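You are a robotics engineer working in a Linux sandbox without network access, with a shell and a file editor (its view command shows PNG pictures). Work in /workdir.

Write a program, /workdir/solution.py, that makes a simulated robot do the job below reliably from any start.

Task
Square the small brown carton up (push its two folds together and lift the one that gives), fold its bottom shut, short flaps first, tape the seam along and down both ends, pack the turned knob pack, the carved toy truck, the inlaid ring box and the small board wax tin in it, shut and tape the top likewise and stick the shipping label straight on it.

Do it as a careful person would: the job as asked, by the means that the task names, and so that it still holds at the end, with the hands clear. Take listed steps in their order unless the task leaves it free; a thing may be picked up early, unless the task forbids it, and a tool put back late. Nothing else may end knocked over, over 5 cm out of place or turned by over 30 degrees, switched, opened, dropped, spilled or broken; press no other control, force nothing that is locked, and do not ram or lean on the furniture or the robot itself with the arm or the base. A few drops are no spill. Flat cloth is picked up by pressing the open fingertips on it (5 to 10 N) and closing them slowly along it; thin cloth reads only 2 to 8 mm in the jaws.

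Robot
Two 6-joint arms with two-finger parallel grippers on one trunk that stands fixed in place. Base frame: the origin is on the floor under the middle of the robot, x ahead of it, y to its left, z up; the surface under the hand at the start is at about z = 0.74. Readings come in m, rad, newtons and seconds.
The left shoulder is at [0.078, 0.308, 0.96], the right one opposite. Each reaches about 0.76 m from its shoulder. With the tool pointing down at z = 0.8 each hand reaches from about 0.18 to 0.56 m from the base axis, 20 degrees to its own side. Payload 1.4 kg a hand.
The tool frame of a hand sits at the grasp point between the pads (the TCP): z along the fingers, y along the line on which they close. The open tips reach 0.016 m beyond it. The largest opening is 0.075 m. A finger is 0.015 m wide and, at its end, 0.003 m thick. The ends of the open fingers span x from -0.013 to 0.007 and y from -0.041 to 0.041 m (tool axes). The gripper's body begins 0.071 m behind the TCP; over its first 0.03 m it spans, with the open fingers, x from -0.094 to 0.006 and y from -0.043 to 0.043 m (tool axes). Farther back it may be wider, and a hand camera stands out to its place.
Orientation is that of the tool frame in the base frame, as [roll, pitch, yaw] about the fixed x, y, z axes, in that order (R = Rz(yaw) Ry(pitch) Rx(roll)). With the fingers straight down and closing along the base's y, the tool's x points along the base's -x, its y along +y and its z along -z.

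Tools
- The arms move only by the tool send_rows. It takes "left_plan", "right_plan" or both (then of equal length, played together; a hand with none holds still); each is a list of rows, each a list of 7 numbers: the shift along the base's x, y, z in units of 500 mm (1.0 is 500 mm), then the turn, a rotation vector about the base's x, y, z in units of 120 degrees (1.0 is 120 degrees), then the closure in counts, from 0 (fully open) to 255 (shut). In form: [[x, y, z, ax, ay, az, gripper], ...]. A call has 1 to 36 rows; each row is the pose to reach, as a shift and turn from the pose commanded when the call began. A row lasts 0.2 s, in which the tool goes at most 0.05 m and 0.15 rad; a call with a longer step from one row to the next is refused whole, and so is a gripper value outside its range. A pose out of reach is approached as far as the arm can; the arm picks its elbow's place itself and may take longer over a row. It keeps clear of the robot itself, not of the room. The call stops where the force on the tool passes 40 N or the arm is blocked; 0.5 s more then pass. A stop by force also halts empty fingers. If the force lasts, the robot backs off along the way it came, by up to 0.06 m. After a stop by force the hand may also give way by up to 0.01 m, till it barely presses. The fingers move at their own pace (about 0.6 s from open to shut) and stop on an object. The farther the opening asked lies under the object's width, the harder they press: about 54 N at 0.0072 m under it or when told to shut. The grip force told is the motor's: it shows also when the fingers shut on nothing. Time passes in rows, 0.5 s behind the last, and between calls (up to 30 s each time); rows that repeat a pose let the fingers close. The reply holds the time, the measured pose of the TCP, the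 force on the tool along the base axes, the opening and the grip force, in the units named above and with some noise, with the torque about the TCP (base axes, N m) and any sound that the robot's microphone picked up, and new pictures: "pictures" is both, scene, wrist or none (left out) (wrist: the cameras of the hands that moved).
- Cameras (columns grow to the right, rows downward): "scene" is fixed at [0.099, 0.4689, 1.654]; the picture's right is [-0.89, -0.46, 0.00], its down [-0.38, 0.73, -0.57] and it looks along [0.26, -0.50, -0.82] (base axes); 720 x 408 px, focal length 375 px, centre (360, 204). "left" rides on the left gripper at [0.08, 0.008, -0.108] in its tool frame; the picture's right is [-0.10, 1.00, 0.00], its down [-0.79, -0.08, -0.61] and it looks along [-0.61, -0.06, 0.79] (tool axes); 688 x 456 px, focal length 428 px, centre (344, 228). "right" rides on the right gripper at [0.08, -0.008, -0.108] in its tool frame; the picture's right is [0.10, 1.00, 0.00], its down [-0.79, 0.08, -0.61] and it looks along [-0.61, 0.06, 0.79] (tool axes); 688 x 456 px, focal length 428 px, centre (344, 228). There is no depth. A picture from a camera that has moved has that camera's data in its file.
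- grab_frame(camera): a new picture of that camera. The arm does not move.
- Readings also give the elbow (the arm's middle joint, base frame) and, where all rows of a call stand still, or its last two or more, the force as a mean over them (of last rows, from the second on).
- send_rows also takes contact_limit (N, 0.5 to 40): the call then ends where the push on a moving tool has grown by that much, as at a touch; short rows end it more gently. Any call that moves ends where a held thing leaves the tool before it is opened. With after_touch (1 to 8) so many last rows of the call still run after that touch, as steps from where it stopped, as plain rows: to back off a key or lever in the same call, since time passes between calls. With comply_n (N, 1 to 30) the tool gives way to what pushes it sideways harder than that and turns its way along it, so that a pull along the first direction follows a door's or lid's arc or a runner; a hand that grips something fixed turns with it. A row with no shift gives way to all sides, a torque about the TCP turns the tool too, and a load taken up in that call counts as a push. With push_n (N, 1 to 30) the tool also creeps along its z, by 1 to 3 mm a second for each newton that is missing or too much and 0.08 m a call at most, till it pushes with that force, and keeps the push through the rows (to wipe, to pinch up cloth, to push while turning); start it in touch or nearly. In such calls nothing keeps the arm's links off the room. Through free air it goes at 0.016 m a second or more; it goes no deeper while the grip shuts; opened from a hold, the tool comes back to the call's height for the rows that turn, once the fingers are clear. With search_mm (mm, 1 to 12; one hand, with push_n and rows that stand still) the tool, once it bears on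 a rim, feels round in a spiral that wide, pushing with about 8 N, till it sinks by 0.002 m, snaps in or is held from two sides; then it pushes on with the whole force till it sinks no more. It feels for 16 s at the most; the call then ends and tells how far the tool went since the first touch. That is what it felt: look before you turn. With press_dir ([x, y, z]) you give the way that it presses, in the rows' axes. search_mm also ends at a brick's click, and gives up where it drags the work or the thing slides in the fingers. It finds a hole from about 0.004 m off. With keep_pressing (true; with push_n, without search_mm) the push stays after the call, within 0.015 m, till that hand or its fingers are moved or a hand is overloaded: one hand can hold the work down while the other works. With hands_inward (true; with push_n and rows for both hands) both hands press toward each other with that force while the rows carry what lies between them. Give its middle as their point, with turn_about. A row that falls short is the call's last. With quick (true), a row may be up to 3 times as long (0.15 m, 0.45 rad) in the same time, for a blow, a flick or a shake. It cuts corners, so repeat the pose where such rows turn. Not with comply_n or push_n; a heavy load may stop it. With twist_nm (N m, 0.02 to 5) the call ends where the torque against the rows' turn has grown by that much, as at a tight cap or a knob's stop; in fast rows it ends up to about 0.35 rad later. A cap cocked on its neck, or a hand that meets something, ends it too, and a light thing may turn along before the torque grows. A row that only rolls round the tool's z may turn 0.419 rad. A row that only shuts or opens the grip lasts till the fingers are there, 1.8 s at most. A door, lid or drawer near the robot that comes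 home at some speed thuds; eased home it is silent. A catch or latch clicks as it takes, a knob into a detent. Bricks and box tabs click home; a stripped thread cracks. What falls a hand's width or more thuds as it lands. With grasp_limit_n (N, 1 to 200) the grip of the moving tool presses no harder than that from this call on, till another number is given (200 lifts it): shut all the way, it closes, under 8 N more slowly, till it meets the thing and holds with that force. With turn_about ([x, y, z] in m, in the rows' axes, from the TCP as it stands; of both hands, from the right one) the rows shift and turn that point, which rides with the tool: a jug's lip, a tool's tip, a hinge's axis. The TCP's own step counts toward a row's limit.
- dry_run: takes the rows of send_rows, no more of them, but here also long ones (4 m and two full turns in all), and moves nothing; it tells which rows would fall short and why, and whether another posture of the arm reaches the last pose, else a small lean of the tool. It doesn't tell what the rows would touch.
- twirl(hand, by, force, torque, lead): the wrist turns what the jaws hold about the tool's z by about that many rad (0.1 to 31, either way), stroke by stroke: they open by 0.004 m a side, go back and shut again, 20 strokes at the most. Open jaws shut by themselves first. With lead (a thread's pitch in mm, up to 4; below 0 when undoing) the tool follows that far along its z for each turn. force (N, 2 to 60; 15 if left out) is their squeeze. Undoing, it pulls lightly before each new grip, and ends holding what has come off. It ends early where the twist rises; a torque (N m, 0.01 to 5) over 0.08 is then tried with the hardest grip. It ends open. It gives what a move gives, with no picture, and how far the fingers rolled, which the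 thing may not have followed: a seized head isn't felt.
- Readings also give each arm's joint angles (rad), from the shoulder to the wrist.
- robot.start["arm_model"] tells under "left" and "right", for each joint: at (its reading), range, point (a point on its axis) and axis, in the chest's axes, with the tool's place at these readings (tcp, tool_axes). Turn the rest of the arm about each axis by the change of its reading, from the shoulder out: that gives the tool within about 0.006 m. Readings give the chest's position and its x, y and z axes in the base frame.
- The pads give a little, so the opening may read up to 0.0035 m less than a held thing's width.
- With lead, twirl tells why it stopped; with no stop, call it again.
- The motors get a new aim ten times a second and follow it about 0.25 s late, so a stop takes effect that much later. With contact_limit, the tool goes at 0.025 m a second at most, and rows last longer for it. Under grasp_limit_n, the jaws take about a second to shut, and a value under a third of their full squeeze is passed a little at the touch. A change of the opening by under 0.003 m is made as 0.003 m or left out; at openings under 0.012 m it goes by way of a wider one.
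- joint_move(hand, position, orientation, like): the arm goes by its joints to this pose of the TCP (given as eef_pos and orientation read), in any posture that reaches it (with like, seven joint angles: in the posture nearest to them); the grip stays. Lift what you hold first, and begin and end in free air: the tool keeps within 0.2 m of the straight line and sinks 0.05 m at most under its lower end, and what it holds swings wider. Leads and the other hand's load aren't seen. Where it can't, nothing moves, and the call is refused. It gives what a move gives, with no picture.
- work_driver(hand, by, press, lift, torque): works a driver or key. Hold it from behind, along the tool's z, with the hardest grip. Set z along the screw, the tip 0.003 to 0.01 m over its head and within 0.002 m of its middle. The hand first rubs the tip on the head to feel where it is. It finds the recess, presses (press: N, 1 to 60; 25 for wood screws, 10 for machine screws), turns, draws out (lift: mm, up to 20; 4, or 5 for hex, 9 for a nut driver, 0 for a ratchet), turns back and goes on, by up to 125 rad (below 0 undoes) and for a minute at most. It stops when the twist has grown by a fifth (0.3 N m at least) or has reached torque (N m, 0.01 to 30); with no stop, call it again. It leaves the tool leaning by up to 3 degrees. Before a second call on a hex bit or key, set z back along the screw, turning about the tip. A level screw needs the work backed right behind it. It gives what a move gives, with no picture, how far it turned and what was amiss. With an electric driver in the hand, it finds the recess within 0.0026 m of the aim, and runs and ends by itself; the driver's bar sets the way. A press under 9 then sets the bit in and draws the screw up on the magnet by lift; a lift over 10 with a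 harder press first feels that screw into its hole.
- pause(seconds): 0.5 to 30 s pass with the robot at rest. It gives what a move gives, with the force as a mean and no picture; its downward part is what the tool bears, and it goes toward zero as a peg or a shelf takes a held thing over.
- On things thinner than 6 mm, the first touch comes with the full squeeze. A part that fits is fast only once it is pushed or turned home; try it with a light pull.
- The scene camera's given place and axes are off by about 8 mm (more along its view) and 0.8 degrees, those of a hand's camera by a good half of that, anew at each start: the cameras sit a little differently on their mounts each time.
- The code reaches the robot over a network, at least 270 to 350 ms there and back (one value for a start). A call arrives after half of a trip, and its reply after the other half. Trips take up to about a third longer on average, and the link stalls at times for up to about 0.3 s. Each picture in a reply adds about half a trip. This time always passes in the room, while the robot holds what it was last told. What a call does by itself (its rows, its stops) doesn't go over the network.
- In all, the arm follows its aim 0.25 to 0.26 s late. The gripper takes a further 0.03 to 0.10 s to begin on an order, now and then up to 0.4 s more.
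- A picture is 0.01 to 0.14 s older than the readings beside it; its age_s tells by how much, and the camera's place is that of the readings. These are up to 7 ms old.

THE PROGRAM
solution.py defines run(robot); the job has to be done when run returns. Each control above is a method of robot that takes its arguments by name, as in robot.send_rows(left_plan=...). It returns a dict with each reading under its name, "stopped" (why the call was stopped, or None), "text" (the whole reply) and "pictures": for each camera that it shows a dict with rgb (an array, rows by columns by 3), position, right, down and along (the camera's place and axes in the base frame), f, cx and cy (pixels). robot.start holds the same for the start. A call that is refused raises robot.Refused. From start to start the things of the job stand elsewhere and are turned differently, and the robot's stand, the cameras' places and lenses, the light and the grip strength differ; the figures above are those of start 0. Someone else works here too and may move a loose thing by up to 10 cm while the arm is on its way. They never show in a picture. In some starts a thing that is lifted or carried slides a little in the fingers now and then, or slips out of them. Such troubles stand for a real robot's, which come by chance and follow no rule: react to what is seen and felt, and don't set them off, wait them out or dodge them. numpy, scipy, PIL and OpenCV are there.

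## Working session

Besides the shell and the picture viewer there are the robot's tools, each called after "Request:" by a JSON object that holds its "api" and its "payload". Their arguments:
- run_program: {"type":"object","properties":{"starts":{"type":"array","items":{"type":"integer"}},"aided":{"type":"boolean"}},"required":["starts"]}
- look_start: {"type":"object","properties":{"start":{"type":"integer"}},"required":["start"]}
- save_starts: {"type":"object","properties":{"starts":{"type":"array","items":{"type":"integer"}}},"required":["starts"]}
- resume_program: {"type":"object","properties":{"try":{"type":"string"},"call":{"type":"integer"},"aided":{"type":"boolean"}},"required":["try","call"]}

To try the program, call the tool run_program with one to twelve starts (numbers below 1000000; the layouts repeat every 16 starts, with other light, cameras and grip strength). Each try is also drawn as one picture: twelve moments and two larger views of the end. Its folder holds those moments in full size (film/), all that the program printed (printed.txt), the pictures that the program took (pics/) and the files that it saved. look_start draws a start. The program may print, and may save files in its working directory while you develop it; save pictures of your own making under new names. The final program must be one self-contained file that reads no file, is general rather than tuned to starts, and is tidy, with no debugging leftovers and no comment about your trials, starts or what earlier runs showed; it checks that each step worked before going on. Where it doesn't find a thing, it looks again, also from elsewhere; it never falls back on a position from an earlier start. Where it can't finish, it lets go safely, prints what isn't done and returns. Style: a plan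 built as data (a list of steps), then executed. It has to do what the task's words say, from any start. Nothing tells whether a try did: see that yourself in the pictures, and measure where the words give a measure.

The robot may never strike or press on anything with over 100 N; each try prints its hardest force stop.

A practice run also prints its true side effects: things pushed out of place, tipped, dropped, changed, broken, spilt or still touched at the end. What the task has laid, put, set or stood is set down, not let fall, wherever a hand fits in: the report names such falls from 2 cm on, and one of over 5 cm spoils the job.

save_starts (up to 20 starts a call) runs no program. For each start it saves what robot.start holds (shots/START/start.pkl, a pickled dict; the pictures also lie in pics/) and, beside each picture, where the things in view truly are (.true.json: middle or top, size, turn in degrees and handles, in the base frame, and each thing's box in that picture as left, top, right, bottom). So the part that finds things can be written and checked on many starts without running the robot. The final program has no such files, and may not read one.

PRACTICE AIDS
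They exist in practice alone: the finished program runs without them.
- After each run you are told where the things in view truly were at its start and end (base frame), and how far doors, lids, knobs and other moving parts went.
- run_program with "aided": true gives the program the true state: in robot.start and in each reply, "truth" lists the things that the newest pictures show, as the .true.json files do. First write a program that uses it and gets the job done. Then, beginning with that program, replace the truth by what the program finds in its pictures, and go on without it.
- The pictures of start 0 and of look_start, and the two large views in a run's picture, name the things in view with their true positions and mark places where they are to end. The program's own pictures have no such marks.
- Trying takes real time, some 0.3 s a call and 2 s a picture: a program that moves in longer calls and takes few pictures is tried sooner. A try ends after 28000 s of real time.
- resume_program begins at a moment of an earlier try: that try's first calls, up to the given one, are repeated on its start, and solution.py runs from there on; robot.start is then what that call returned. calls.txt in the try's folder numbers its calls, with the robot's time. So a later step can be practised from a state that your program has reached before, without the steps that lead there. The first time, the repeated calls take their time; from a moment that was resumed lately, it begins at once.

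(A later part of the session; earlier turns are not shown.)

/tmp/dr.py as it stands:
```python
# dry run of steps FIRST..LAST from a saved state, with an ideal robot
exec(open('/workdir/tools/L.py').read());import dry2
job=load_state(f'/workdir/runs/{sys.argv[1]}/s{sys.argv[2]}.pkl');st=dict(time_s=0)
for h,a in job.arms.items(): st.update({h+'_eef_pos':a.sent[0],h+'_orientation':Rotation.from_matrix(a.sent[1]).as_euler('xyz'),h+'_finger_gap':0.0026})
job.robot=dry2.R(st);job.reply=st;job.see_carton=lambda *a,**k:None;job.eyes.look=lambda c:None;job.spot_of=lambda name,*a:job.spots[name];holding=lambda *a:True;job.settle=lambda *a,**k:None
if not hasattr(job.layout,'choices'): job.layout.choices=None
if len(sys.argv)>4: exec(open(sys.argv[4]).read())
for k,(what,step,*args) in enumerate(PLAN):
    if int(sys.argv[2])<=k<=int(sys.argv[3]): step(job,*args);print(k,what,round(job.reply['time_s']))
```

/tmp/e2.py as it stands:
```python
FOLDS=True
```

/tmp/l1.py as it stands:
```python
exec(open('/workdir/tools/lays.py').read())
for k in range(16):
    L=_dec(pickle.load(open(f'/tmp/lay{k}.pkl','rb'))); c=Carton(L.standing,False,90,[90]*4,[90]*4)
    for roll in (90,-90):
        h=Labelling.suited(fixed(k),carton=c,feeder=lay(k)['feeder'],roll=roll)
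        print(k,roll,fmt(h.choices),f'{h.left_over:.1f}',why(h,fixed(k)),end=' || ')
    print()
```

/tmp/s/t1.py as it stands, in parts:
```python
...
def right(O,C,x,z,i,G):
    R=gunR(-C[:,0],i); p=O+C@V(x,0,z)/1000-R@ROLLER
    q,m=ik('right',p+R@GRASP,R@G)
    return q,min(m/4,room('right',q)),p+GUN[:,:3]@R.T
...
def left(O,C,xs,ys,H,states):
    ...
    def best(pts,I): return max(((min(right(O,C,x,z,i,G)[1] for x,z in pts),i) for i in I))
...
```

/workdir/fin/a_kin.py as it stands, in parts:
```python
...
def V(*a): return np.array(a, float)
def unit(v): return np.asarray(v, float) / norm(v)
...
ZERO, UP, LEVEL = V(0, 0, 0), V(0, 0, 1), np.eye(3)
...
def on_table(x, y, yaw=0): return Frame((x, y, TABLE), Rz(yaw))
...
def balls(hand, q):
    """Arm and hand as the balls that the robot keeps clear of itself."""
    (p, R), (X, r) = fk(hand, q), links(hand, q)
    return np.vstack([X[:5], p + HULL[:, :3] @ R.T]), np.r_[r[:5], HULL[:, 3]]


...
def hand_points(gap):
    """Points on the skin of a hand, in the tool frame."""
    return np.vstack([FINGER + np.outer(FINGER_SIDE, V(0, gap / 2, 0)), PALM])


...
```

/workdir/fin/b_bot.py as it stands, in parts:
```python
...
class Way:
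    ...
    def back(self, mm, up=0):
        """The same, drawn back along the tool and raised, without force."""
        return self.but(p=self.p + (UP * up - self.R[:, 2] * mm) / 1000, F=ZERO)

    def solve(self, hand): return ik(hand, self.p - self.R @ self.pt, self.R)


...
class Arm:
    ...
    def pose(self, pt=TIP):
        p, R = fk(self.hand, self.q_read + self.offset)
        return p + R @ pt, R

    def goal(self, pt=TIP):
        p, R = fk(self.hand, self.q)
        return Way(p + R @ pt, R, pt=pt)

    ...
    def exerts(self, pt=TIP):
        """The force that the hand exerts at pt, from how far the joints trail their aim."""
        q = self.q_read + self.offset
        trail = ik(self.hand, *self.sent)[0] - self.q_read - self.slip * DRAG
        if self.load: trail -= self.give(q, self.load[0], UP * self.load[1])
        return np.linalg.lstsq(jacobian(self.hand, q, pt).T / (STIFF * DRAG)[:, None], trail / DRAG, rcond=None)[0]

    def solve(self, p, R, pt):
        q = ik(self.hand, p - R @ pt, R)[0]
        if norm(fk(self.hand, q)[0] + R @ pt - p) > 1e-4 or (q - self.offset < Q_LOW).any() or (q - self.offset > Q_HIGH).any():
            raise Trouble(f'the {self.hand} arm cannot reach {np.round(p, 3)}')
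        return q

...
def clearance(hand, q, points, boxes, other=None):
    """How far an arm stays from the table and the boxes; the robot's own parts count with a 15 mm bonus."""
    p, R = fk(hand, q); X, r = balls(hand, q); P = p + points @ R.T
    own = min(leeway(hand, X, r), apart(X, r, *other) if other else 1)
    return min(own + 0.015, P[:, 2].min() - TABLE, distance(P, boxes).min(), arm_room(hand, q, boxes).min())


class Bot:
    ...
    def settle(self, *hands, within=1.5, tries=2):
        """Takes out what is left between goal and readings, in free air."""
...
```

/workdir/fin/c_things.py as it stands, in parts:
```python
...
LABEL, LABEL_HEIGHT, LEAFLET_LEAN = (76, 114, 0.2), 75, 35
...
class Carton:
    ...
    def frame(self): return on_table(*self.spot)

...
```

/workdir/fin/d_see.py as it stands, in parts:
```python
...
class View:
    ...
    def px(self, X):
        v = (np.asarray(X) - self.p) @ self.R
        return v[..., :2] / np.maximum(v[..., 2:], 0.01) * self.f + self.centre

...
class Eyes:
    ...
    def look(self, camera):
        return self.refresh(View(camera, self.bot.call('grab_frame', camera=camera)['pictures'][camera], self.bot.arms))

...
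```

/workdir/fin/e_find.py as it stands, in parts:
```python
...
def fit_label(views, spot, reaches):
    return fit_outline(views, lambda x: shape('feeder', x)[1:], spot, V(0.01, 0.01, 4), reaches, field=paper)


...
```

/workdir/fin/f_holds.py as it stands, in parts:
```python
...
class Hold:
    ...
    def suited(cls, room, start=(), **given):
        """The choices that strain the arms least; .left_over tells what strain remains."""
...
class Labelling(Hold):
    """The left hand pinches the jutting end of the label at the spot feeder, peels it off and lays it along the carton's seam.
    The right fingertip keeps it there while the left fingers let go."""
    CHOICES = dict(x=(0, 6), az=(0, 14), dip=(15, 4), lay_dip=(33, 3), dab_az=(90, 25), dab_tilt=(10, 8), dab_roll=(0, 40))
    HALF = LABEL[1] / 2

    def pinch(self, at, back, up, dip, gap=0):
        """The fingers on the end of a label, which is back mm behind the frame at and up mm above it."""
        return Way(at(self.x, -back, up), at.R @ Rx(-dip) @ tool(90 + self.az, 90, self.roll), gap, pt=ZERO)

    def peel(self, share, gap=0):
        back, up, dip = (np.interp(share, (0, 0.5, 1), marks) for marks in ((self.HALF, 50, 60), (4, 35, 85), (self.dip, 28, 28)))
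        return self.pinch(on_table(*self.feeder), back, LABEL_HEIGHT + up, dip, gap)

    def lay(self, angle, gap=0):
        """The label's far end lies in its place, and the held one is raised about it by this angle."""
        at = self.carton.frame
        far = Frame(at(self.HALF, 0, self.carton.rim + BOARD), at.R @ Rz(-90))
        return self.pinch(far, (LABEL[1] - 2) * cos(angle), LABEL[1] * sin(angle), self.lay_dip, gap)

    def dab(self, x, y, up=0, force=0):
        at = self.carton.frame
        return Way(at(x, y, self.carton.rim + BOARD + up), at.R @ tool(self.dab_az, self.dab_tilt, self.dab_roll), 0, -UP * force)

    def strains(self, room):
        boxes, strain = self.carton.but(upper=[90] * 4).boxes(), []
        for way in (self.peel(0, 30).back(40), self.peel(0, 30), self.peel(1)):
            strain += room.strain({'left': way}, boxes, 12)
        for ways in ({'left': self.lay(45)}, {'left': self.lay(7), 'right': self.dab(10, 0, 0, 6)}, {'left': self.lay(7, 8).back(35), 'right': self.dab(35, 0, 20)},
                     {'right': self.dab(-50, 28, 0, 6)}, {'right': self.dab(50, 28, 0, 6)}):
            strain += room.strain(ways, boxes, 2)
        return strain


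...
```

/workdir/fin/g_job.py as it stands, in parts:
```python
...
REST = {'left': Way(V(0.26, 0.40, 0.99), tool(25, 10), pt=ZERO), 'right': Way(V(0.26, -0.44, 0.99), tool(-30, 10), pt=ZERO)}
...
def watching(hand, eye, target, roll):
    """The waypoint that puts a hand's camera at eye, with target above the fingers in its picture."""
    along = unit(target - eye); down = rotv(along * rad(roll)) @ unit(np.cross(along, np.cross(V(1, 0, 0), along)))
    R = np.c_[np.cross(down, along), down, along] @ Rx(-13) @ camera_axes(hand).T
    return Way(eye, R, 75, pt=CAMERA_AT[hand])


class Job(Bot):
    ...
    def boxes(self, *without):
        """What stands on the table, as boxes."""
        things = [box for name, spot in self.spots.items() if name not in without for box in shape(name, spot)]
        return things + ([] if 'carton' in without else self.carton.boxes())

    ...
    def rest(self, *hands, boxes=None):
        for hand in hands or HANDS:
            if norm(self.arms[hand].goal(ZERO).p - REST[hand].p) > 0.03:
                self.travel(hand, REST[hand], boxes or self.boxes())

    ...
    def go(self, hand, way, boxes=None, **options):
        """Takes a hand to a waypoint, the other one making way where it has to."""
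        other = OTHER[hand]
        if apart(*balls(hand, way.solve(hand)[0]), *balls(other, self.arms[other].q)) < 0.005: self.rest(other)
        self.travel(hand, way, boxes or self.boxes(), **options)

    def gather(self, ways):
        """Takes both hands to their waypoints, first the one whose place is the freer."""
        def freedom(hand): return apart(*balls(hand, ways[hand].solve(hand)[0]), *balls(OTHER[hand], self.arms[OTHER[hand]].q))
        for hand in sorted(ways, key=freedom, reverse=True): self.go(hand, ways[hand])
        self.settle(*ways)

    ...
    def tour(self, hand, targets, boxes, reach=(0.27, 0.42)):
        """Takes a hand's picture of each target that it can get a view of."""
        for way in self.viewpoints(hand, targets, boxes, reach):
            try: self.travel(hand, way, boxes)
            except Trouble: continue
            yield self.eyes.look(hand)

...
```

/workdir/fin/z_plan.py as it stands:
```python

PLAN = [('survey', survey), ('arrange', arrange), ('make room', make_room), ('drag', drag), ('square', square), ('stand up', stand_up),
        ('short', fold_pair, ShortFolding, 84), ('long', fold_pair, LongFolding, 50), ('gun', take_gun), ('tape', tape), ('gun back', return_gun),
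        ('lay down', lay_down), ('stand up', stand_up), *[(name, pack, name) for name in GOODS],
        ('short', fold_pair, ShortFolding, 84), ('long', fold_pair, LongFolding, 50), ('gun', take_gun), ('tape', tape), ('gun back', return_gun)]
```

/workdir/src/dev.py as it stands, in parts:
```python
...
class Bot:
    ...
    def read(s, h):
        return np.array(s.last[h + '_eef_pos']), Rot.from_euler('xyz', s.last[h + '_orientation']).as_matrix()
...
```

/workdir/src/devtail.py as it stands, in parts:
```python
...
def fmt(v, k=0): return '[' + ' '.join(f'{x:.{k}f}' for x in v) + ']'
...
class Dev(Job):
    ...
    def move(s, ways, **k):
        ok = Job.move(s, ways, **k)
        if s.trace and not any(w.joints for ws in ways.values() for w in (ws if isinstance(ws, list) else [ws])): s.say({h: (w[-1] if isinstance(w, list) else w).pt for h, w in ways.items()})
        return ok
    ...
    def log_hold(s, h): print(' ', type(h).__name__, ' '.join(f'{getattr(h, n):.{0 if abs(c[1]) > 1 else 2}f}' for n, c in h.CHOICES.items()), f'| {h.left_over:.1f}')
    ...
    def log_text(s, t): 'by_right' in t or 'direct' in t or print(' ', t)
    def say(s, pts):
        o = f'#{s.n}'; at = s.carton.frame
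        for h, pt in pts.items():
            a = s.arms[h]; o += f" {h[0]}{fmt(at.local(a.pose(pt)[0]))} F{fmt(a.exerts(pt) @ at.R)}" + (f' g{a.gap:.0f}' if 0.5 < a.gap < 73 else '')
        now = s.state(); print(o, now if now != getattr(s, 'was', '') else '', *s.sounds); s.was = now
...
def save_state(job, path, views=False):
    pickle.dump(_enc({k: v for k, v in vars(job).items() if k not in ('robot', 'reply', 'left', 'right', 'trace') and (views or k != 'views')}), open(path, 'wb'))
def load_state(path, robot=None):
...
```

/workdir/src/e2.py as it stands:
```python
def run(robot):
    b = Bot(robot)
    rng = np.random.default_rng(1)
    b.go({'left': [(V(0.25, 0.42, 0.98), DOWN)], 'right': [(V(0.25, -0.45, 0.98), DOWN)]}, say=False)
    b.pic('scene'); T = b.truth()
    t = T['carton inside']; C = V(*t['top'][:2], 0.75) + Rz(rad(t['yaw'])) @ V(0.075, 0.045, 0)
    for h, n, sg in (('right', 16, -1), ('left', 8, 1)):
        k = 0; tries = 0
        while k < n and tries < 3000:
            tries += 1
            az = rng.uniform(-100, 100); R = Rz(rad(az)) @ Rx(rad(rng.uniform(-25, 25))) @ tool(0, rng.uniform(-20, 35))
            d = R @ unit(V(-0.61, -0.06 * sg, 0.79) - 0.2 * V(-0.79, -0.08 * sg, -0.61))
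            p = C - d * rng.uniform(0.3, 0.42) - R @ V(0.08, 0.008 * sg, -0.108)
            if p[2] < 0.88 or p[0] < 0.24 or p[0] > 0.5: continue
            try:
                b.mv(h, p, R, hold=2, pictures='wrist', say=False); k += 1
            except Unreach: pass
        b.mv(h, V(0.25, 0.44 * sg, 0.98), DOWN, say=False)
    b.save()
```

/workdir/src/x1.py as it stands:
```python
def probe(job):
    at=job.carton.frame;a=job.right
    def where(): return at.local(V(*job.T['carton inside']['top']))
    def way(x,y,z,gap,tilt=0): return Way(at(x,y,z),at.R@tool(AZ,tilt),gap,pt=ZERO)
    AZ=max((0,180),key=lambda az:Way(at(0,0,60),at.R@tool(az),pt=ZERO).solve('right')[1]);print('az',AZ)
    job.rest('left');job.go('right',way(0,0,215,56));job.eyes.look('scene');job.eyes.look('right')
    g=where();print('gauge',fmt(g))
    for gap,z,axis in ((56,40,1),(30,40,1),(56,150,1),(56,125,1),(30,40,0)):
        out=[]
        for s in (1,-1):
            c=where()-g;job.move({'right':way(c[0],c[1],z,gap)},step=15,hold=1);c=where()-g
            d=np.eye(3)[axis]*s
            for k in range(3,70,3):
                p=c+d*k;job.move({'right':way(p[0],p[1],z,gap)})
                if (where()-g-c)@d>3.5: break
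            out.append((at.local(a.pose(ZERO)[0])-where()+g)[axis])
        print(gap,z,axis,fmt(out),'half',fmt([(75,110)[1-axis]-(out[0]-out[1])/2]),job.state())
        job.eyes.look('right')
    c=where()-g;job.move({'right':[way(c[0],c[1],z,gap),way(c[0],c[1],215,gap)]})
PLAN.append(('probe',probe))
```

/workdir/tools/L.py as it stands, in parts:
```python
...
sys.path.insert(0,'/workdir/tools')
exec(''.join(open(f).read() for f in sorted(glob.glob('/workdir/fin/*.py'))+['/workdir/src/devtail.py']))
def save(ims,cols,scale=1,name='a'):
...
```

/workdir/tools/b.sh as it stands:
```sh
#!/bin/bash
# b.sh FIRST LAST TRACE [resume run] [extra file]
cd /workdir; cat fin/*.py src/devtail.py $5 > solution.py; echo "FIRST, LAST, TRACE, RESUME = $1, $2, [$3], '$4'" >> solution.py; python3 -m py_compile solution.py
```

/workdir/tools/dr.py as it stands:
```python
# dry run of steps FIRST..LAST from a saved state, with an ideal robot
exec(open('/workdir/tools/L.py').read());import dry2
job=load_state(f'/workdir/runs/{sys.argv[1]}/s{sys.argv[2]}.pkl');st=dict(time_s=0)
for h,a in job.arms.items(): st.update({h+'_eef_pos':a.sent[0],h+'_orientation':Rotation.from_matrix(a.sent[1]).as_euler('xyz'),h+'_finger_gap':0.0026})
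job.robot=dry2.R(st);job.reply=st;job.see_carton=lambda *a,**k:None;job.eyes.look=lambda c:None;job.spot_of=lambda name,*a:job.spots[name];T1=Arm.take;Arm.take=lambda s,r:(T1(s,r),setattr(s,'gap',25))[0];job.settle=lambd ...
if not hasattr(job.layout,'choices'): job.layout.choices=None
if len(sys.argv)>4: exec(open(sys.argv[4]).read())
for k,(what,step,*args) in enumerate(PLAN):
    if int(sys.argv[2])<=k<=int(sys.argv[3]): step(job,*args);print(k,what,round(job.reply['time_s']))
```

```bash
cd /workdir && python3 - <<'E'
p='fin/f_holds.py'; s=open(p).read()
s=s.replace("dab_az=(90, 25), dab_tilt=(10, 8), dab_roll=(0, 40))","dab_az=(130, 25), dab_tilt=(18, 5), dab_roll=(90, 40))")
s=s.replace("'right': self.dab(10, 0, 0, 6)}, {'left': self.lay(7, 8).back(35), 'right': self.dab(35, 0, 20)},","'right': self.dab(25, 0, 0, 6)}, {'left': self.lay(7, 8).back(35)},")
open(p,'w').write(s)
E
cat > fin/l_label.py <<'E'

# ---------------------------------------------------------------- labelling

def label(job):
    room = job.room('carton')
    hold = min((Labelling.suited(room, carton=job.carton, feeder=job.spots['feeder'], roll=roll) for roll in (90, -90)), key=lambda hold: hold.left_over)
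    job.log_hold(hold)
    job.rest('right')
    views = list(job.tour('left', [on_table(*hold.feeder)(0, -30, LABEL_HEIGHT)] * 2, job.boxes(), (0.2, 0.28)))
    hold.feeder, share = fit_label(views, hold.feeder, (14, 8, 4))
    job.log_text(f'label {fmt(hold.feeder * V(1000, 1000, 1))} {share:.2f}')
    job.gather({'left': hold.peel(0, 30).back(40)})
    job.move({'left': hold.peel(0, 30)}, step=8, hold=1); job.settle('left')
    job.peek()
    job.move({'left': hold.peel(0)}, hold=3)
    job.peek()
    for share in (0.25, 0.5, 1):
        job.move({'left': hold.peel(share)}, step=5, hold=1)
        job.peek()
    job.go('left', hold.lay(55)); job.settle('left')
    job.peek()
    for angle in (40, 25, 7):
        job.move({'left': hold.lay(angle)}, step=5, hold=1)
        job.peek()
    job.go('right', hold.dab(25, 0, 25))
    job.move({'right': [hold.dab(25, 0, 4), hold.dab(25, 0, 0, 6)]}, step=5, hold=2)
    job.move({'left': hold.lay(7, 14)}, hold=2)
    job.move({'left': hold.lay(7, 14).back(35)}, step=5, hold=1)
    job.move({'right': hold.dab(25, 0, 30)}, step=10)
    job.rest()
    job.peek()
E
python3 - <<'E'
p='/workdir/src/devtail.py'; s=open(p).read()
s=s.replace("    def say(s, pts):","""    def peek(s):
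        tip = s.left.pose()[0]
        if norm(tip - s.right.pose()[0]) > 0.45 and norm(s.left.goal(ZERO).p - REST['left'].p) > 0.05 or not hasattr(s, 'eyed') or norm(s.eyed - tip) > 0.09:
            if norm(s.left.goal(ZERO).p - REST['left'].p) < 0.05: tip = s.carton.frame(0, 0, 108)
            s.eyed = tip; aim = tip + s.left.pose()[1][:, 2] * 0.03; other = balls('left', s.left.q); best = None
            for _ in range(3000):
                slant = unit(V(*s.rng.normal(size=2), 0.7)); way = watching('right', aim + slant * s.rng.uniform(0.22, 0.33), aim, s.rng.uniform(-180, 180))
                q, m = way.solve('right'); k = slant[2] + abs(slant @ s.left.pose()[1][:, 2]) - way.R[1, 1] * 0.1
                if m > 0.15 and (best is None or k < best[0]) and slant[1] < 0 and clearance('right', q, hand_points(0.075), s.boxes(), other) > 0.05: best = k, way
            if best: s.go('right', best[1])
        v = s.eyes.look('right'); u = v.px(s.eyed).astype(int); x, y = np.clip(u, (160, 110), (528, 346))
        s.shots = s.shots + [v.rgb[y - 110:y + 110, x - 160:x + 160]]
        rows = [np.hstack((s.shots + [s.shots[0] * 0] * 3)[k:k + 4]) for k in range(0, len(s.shots), 4)]; cv2.imwrite('peek.png', np.vstack(rows)[..., ::-1])
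        t = s.T.get('shipping label'); print(f'  peek #{s.n}', t and (t['centre'], t['yaw'], t['tilt'], t.get('foot_top_z')), f'g{s.left.gap:.1f}', fmt(s.left.exerts(), 1), fmt((s.left.pose()[0] - s.left.goal().p) * 1000))
    def say(s, pts):""")
s=s.replace("('robot', 'reply', 'left', 'right', 'trace')","('robot', 'reply', 'left', 'right', 'trace', 'shots')")
open(p,'w').write(s)
p='/workdir/fin/z_plan.py'; s=open(p).read()
s=s.replace("('tape', tape), ('gun back', return_gun)]","('tape', tape), ('gun back', return_gun), ('label', label)]")
open(p,'w').write(s)
E
python3 /tmp/l1.py | cut -c1-200; cp runs/085_start0/s13.pkl runs/085_start0/s17.pkl; cat /tmp/x1.py; echo 'Dev.peek=lambda s:None; fit_label=lambda v,s,r:(s,1)' | cat /tmp/x1.py - > /tmp/x3.py; python3 tools/dr.py 085_start0 17 22 /tmp/x3.py | tail -8
```

```text
0 90 [5 -4 16 34 137 19 102] 8.5 l:work=8.5 l:arm=5.1 || 0 -90 [2 -12 14 34 136 19 100] 1.9 l:lim=0.7 l:work=1.9 || 
1 90 [-26 -46 24 34 126 18 101] 0.6  || 1 -90 [9 -38 21 37 117 21 139] 5.0 l:lim=5.0 l:self=2.5 l:fixed=0.8 l:work=1.9 || 
2 90 [2 2 16 33 140 20 108] 0.1  || 2 -90 [0 -0 15 33 129 18 93] 0.0  || 
3 90 [1 5 19 34 138 20 103] 15.4 l:work=15.4 l:arm=0.9 || 3 -90 [-4 -20 20 35 129 18 92] 0.6  || 
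4 90 [-18 -55 13 30 125 18 93] 0.8 l:work=0.8 || 4 -90 [-1 -15 31 34 125 18 93] 0.5  || 
5 90 [-3 -26 23 33 128 18 95] 0.1  || 5 -90 [0 4 20 33 129 18 94] 1.2 l:work=1.2 || 
6 90 [0 -0 18 33 138 19 106] 0.1  || 6 -90 [0 9 20 33 128 18 95] 0.1  || 
7 90 [-12 -4 25 33 138 19 112] 1.7 l:work=1.7 || 7 -90 [-5 -22 18 36 129 18 92] 1.1 l:lim=1.1 || 
8 90 [-1 -17 15 33 128 18 96] 0.0  || 8 -90 [4 2 19 34 137 19 101] 3.9 l:work=3.9 || 
9 90 [2 4 18 33 142 20 110] 0.1  || 9 -90 [-0 -3 16 33 129 18 93] 0.0  || 
10 90 [2 2 16 33 140 19 108] 0.1  || 10 -90 [0 -0 15 33 129 18 93] 0.0  || 
11 90 [2 3 19 34 138 20 103] 15.3 l:work=15.3 l:arm=5.2 || 11 -90 [-24 -47 25 32 128 18 94] 1.0 l:fixed=0.7 l:work=1.0 || 
12 90 [2 13 21 33 143 18 117] 0.1  || 12 -90 [-1 -12 18 33 130 18 91] 0.0  || 
13 90 [-3 -2 30 34 135 19 100] 13.0 l:lim=1.1 l:work=13.0 apart=0.7 || 13 -90 [-8 13 16 34 136 19 106] 26.5 l:lim=26.5 l:work=13.7 l:arm=11.3 || 
14 90 [2 14 19 33 131 18 117] 0.1  || 14 -90 [1 7 25 33 131 18 97] 0.4  || 
15 90 [2 2 16 33 140 20 108] 0.1  || 15 -90 [0 -2 17 33 129 18 93] 0.0  || 
job.log_layout([])
Taping.miss=lambda s,a,n=[0]:(n.__setitem__(0,n[0]+1),V(-7 if n[0]<4 else -14,0,-5))[1]
T0=Arm.take;Arm.take=lambda s,r:(T0(s,r),setattr(s,"gap",2.6))[0]
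  layout [425 -93 -74] [431 -76 -39] [433 -79 -81] [413 -83 -86] []
  ShortFolding 16 37 21 -2 -34 17 -7 -12 -111 12 | 0.2
17 short 24
  LongFolding -0 52 35 15 -77 38 -0 -46 | 0.0
18 long 55Traceback (most recent call last):
  File "/workdir/tools/dr.py", line 9, in <module>
    if int(sys.argv[2])<=k<=int(sys.argv[3]): step(job,*args);print(k,what,round(job.reply['time_s']))
                                              ~~~~^^^^^^^^^^^
  File "<string>", line 1730, in take_gun
  File "<string>", line 1463, in pick
Trouble: the gun cannot be picked up
```

```bash
cd /workdir && sed -i '/T0=Arm.take/d' /tmp/x3.py && python3 tools/dr.py 085_start0 17 22 /tmp/x3.py | tail -8; tools/b.sh 17 22 "" 085_start0 /tmp/e2.py
```

```text
18 long 50
19 gun 65
  Taping 84 40.17 -62 28 -15 51 -50 27 -47 | 0.2
20 tape 127
21 gun back 146
  Labelling -2 -23 16 33 127 18 94 | 0.0
  label [595 53 -102] 1.00
22 label 207
```

Request:
{"api": "resume_program", "payload": {"try": "085_start0", "call": 519, "aided": true}}

```text
start 0: the program ran to its end; ended at 1579 s after 167 calls; force stops 0; side effects: none; picture: runs/093_start0/film.png
truly, at the start (base frame, m): small brown carton middle [0.506, -0.221, 0.742], turned -89.0 degrees; turned knob pack middle [0.447, 0.208, 0.758], turned -175.0 degrees; small brown carton inside top [0.461, -0.222, 0.818], turned -89.0 degrees; carved toy truck middle [0.492, 0.017, 0.759], turned 97.0 degrees; inlaid ring box middle [0.363, -0.055, 0.759], turned -13.0 degrees; small board wax tin middle [0.323, 0.085, 0.755], turned -37.0 degrees; shipping label middle [0.594, 0.043, 0.815], turned -102.0 degrees; small brown carton left bottom flap middle [0.42, -0.188, 0.748], turned to 0.0 degrees (shut 90.0, open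 0.0); small brown carton front bottom flap middle [0.417, -0.223, 0.742], turned to 0.0 degrees (shut 90.0, open 0.0); small brown carton left wall middle [0.505, -0.186, 0.748], turned to 2.0 degrees (shut 90.0, open 0.0); small brown carton back bottom flap middle [0.42, -0.373, 0.751], turned to 0.0 degrees (shut 90.0, open 0.0); small brown carton back wall middle [0.509, -0.371, 0.751], turned to 178.0 degrees (shut 90.0, open 0.0); small brown carton left top flap middle [0.59, -0.184, 0.748], turned to 0.0 degrees (shut 90.0, open 0.0); small brown carton front top flap middle [0.595, -0.219, 0.742], turned to 0.0 degrees (shut 90.0, open 0.0); small brown carton back top flap middle [0.598, -0.369, 0.751], turned to 0.0 degrees (shut 90.0, open 0.0); label feeder middle [0.619, 0.038, 0.777], turned -102.0 degrees
truly, at the end (base frame, m): small brown carton middle [0.464, -0.029, 0.792], turned -37.0 degrees; turned knob pack middle [0.447, 0.208, 0.758], turned -175.0 degrees; carved toy truck middle [0.557, 0.187, 0.759], turned 96.0 degrees; inlaid ring box middle [0.336, 0.179, 0.759], turned -13.0 degrees; small board wax tin middle [0.323, 0.085, 0.755], turned -37.0 degrees; shipping label middle [0.414, -0.088, 0.848], turned -126.0 degrees; small brown carton back wall middle [0.372, -0.152, 0.792], turned to 90.1 degrees (shut 90.0, open 0.0); small brown carton back top flap middle [0.395, -0.121, 0.843], turned to 90.3 degrees (shut 90.0, open 0.0); small brown carton back bottom flap middle [0.395, -0.121, 0.742], turned to 90.0 degrees (shut 90.0, open 0.0); small brown carton left top flap middle [0.359, -0.046, 0.838], turned to 92.5 degrees (shut 90.0, open 0.0); small brown carton right wall middle [0.507, -0.158, 0.792], turned to 89.9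 degrees (shut 90.0, open 0.0); small brown carton front top flap middle [0.441, -0.059, 0.843], turned to 90.5 degrees (shut 90.0, open 0.0); small brown carton left wall middle [0.328, -0.023, 0.792], turned to 89.9 degrees (shut 90.0, open 0.0); red tape gun middle [0.361, -0.561, 0.769], turned 36.0 degrees; label feeder middle [0.619, 0.038, 0.777], turned -102.0 degrees
truly, parts that move: small brown carton left bottom flap turns from 90 (shut) to 0 (open) degrees: 0 at the start, 0 to 89.9 on the way, 89.7 at the end; small brown carton front bottom flap turns from 90 (shut) to 0 (open) degrees: 0 at the start, 0 to 90.3 on the way, 90.1 at the end; small brown carton left wall turns from 90 (shut) to 0 (open) degrees: 2 at the start, 2 to 89.9 on the way, 89.9 at the end; small brown carton back bottom flap turns from 90 (shut) to 0 (open) degrees: 0 at the start, 0 to 90.1 on the way, 90 at the end; small brown carton back wall turns from 90 (shut) to 0 (open) degrees: 178 at the start, 90.1 to 178 on the way, 90.1 at the end; small brown carton left top flap turns from 90 (shut) to 0 (open) degrees: 0 at the start, 0 to 144.1 on the way, 92.5 at the end; small brown carton front top flap turns from 90 (shut) to 0 (open) degrees: 0 at the start, -3.6 to 90.6 on the way, 90.5 at the end; small brown carton back top flap turns from 90 (shut) to 0 (open) degrees: 0 at the start, 0 to 90.6 on the way, 90.3 at the end
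9] 51 70;  [68 86] [0.7 0.5] [-2 -9] 64 84;  [83 99] [0.5 0.9] [-6 -10] 78 97;  [90 106] [0.8 1.9] [-3 -9] 84 106;  [94 113] [1.0 2.3] [0 -3] 87 114;  [94 119] [1.3 1.7] [0 -2] 88 120;  [96 122] [1.3 1.6] [0 -3] 89 122;  [97 122] [1.6 1.7] [2 -3] 89 122;  [98 123] [1.7 1.8] [2 -2] 123;  [69 77] [0.0 -0.2] [6 -6] 66 78;  [87 104] [0.6 0.5] [-1 -9] 82 102;  [106 121] [0.8 1.2] [-1 -6] 102 122;  [132 140] [0.6 1.3] [-2 -3] 131 140;  [137 151] [1.0 1.4] [-1 -1] 135 150;  [138 151] [1.1 1.5] [-1 -1] 135 150;  [141 153] [1.2 1.5] [-1 -1] 138 152;  [144 155] [1.2 1.5] [-1 -1] 143 153;  see #558 [428 -84 -35] 0.83 n5 sk90 [2 84 -3 84] err[1 6 2]1
17 short #558 t0 cpu2 
  LongFolding 0 52 35 15 -77 38 -0 -46 | 0.0
  [-5 -6] [0.0 0.2] [3 1] 87 94;  [17 13] [0.7 1.0] [-1 2] 16 15 87 94;  [38 28] [0.5 0.7] [0 1] 29 34 87 94;  [58 44] [0.6 0.5] [-3 -0] 43 52 87 94;  [70 58] [0.8 0.7] [-4 -1] 55 64 88 94;  [80 71] [0.9 0.7] [-5 -3] 69 74 89 94;  [83 82] [0.9 0.6] [-6 -4] 80 78 89 94;  see #584 [426 -85 -35] 0.77 n5 sk90 [50 84 50 84] err[1 6 2]1
18 long #584 t0 cpu2 
19 gun #601 t1367 cpu1 
  Taping 84 40.12 -63 28 -15 51 -50 27 -47 | 0.2
  #609 heard: rip
  #610 heard: snap, rip
  #611 heard: rip
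  #614 heard: rip
  #615 heard: rip
  #616 heard: rip
  #619 heard: rip, rip, rip
  #621 heard: rip
  #622 heard: rip, snap, rip
  #623 heard: snap
20 tape #627 t1435 cpu2 
  see #645 [424 -83 -35] 0.82 n5 sk90 [90 90 90 90] err[0 6 2]1
21 gun back #645 t0 cpu2 
  Labelling -2 -23 15 33 126 18 94 | 0.0
  label [598 53 -101] 0.90
  peek #656 ([0.594, 0.043, 0.815], -102.0, 0, [0.814, 0.816]) g30.3 [-0.1 -0.1 -0.1] [1 1 -0]
  peek #658 ([0.594, 0.043, 0.82], -102.0, 0, [0.815, 0.825]) g0.3 [0.3 -0.3 -0.7] [2 1 3]
  peek #660 ([0.594, 0.042, 0.825], -103.0, 7, [0.815, 0.834]) g0.3 [1.1 -0.7 -0.8] [-1 0 -3]
  peek #662 ([0.594, 0.041, 0.832], -103.0, 17, [0.815, 0.849]) g0.3 [1.9 -0.8 -1.3] [-2 0 -3]
  peek #664 ([0.577, 0.047, 0.863], -102.0, 41, [0.829, 0.898]) g0.3 [0.0 -0.1 -0.4] [-1 -0 -3]
  peek #670 ([0.444, -0.111, 0.906], -126.0, 45, [0.868, 0.944]) g0.3 [-0.3 0.1 0.1] [2 0 3]
  peek #672 ([0.427, -0.097, 0.881], -126.0, 43, [0.844, 0.918]) g0.3 [-0.4 0.3 0.6] [-1 1 -3]
  peek #674 ([0.421, -0.093, 0.87], -126.0, 28, [0.844, 0.896]) g0.3 [-0.2 0.0 0.1] [-0 -1 -1]
  peek #677 ([0.417, -0.09, 0.855], -126.0, 0, [0.844, 0.865]) g0.3 [1.0 -1.4 -1.3] [-0 -1 2]
  peek #686 ([0.414, -0.088, 0.848], -126.0, 0, [0.844, 0.851]) g13.3 [0.3 -0.1 -0.8] [-1 1 1]
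22 label #686 t0 cpu5
```

View /workdir/runs/093_start0/peek.png

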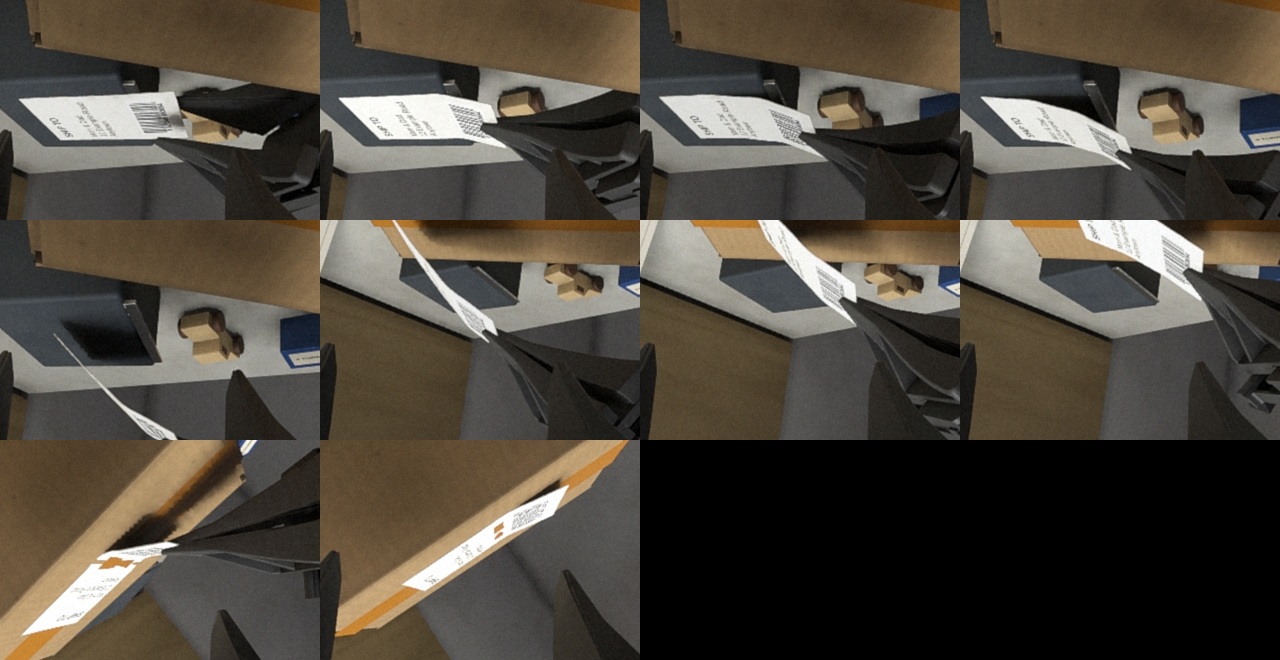

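View /workdir/runs/093_start0/film.png

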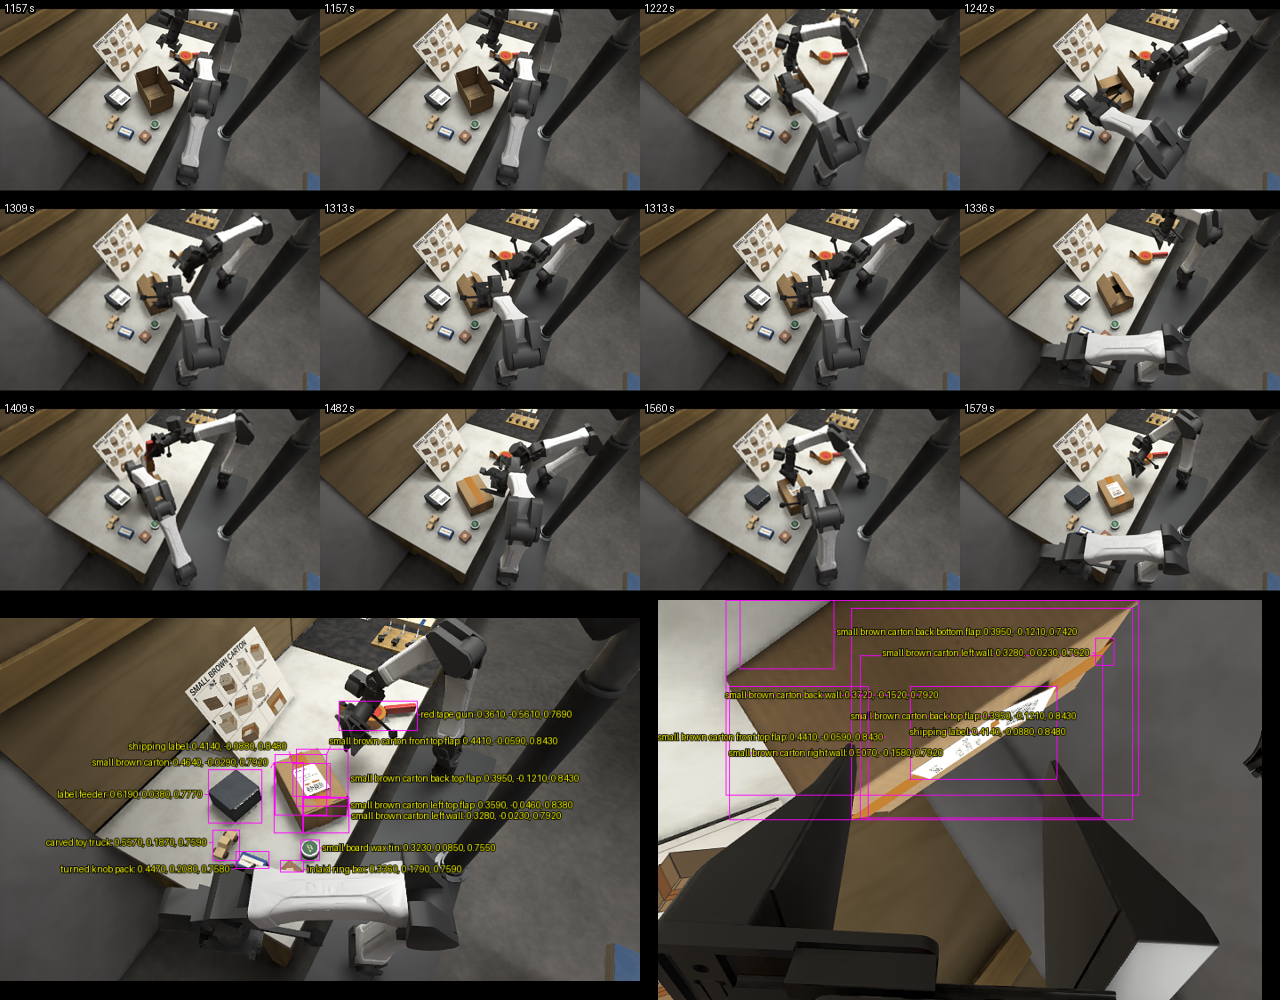

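```bash
cd /workdir && cp -r fin bak/fin_1200 && grep -h "heard" runs/085_start0/printed.txt | head -12 | cut -c1-120; sed -n '606,628p' runs/093_start0/calls.txt | tr '\n' ';'; python3 - <<'E'
exec(open('/workdir/tools/L.py').read())
for r,s in (('093_start0','s18'),('093_start0','s19'),('091_start0','s18')):
    j=load_state(f'runs/{r}/{s}.pkl'); print([ (v.camera,[round(a[1]*1000,2) for a in v.arms.values()]) for v in j.views][:2])
E
cat /tmp/rect.py
```

```text
#335 r[117 -1 153] F[-5 -0 0] g22  heard: rip
#336 r[118 -1 161] F[-4 -0 0] g22  heard: rip
#339 r[110 3 182] F[-3 0 -1] g22  heard: rip
#340 r[75 -3 186] F[1 0 -7] g22 l[-68 1 177] F[0 0 -16] g39 bb=90 bt=2 fb=90 lb=90 lW=90 rb=91 c[370 -134 866]-39/90 hea
#341 r[56 -2 186] F[-0 0 -6] g22 bb=90 bt=2 fb=90 lb=91 lW=90 rb=91 c[370 -134 866]-39/90 heard: rip
#344 r[-97 -8 184] F[-0 1 -6] g22 bb=90 fb=90 lb=90 lW=90 rb=91 c[370 -135 866]-39/90 heard: rip, rip, rip
#346 r[-115 -6 164] F[6 2 -2] g22 l[-35 52 176] F[-3 -0 -16] bb=90 fb=90 lb=90 lW=90 rb=90 c[371 -135 866]-39/90 heard: 
#347 r[-116 -2 123] F[5 0 -1] g22  heard: rip
#348 r[-121 2 124] F[6 2 -3] g22  heard: snap
606 1385.8 s send_rows;607 1387.1 s send_rows;608 1389.9 s send_rows;609 1392.8 s send_rows;610 1395.0 s send_rows;611 1396.2 s send_rows;612 1397.3 s send_rows;613 1398.3 s send_rows;614 1399.4 s send_rows;615 1401.7 s send_rows;616 1404.1 s send_rows;617 1405.8 s send_rows;618 1409.4 s send_rows;619 1414.3 s send_rows;620 1417.3 s send_rows;621 1419.2 s send_rows;622 1421.9 s send_rows;623 1424.7 s send_rows;624 1426.5 s send_rows;625 1428.2 s send_rows;626 1432.4 s send_rows;627 1434.7 s send_rows;628 1443.4 s send_rows;[('left', [75.1, 0.0]), ('left', [75.1, 0.0])]
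[('left', [75.1, 0.0]), ('left', [75.1, 0.0])]
[('left', [75.1, 0.0]), ('left', [75.1, 0.0])]
exec(open('/workdir/tools/L.py').read())
job=load_state(f'/workdir/runs/{sys.argv[1]}/s{sys.argv[2]}.pkl');vs=views_of(sys.argv[1],job,*map(int,sys.argv[3:]))
c=job.carton;at=c.frame;top=c.rim+BOARD
s,y=np.meshgrid(np.arange(-215,216,1.),np.arange(-75,76,1.));e=113.5
X=at.origin+np.stack([np.clip(s,-e,e),y,top-np.maximum(abs(s)-e,0)],-1)@at.R.T/1000
N=np.stack([np.sign(s)*(abs(s)>e),0*s,1.*(abs(s)<=e)],-1)@at.R.T
ims=[]
for v in vs:
    d=v.p-X;f=(d*N).sum(-1)/norm(d,axis=-1);uv=v.px(X).astype('float32')
    im=cv2.remap(v.rgb,uv[...,0],uv[...,1],cv2.INTER_LINEAR).astype(float);im[f<0.15]=0
    for m in (s<-e,s>e):
        if im[m].mean()>1: im[m]*=110/np.percentile(im[m].max(1),60).clip(10)
    im=im.clip(0,255).astype('uint8')
    for k in range(0,101,20):
        for sg in (-1,1): im[:8,int(215+sg*(e+k))]=255
    ims.append(im)
save(ims,3)
```

```bash
cd /workdir && ls runs/093_start0/pics | grep png | tr '\n' ' '; python3 /tmp/rect.py 093_start0 22 695 730
```

```text
582_scene.png 612_left.png 616_left.png 618_right.png 621_right.png 622_scene.png 639_left.png 642_left.png 644_right.png 648_right.png 649_scene.png 653_right.png 655_scene.png 657_right.png 659_right.png 662_right.png 703_left.png 705_left.png 707_right.png 710_right.png 711_scene.png 714_left.png 717_left.png 722_right.png 724_right.png 726_right.png 728_right.png 730_right.png 736_right.png 738_right.png 740_right.png 743_right.png 753_right.png 
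```

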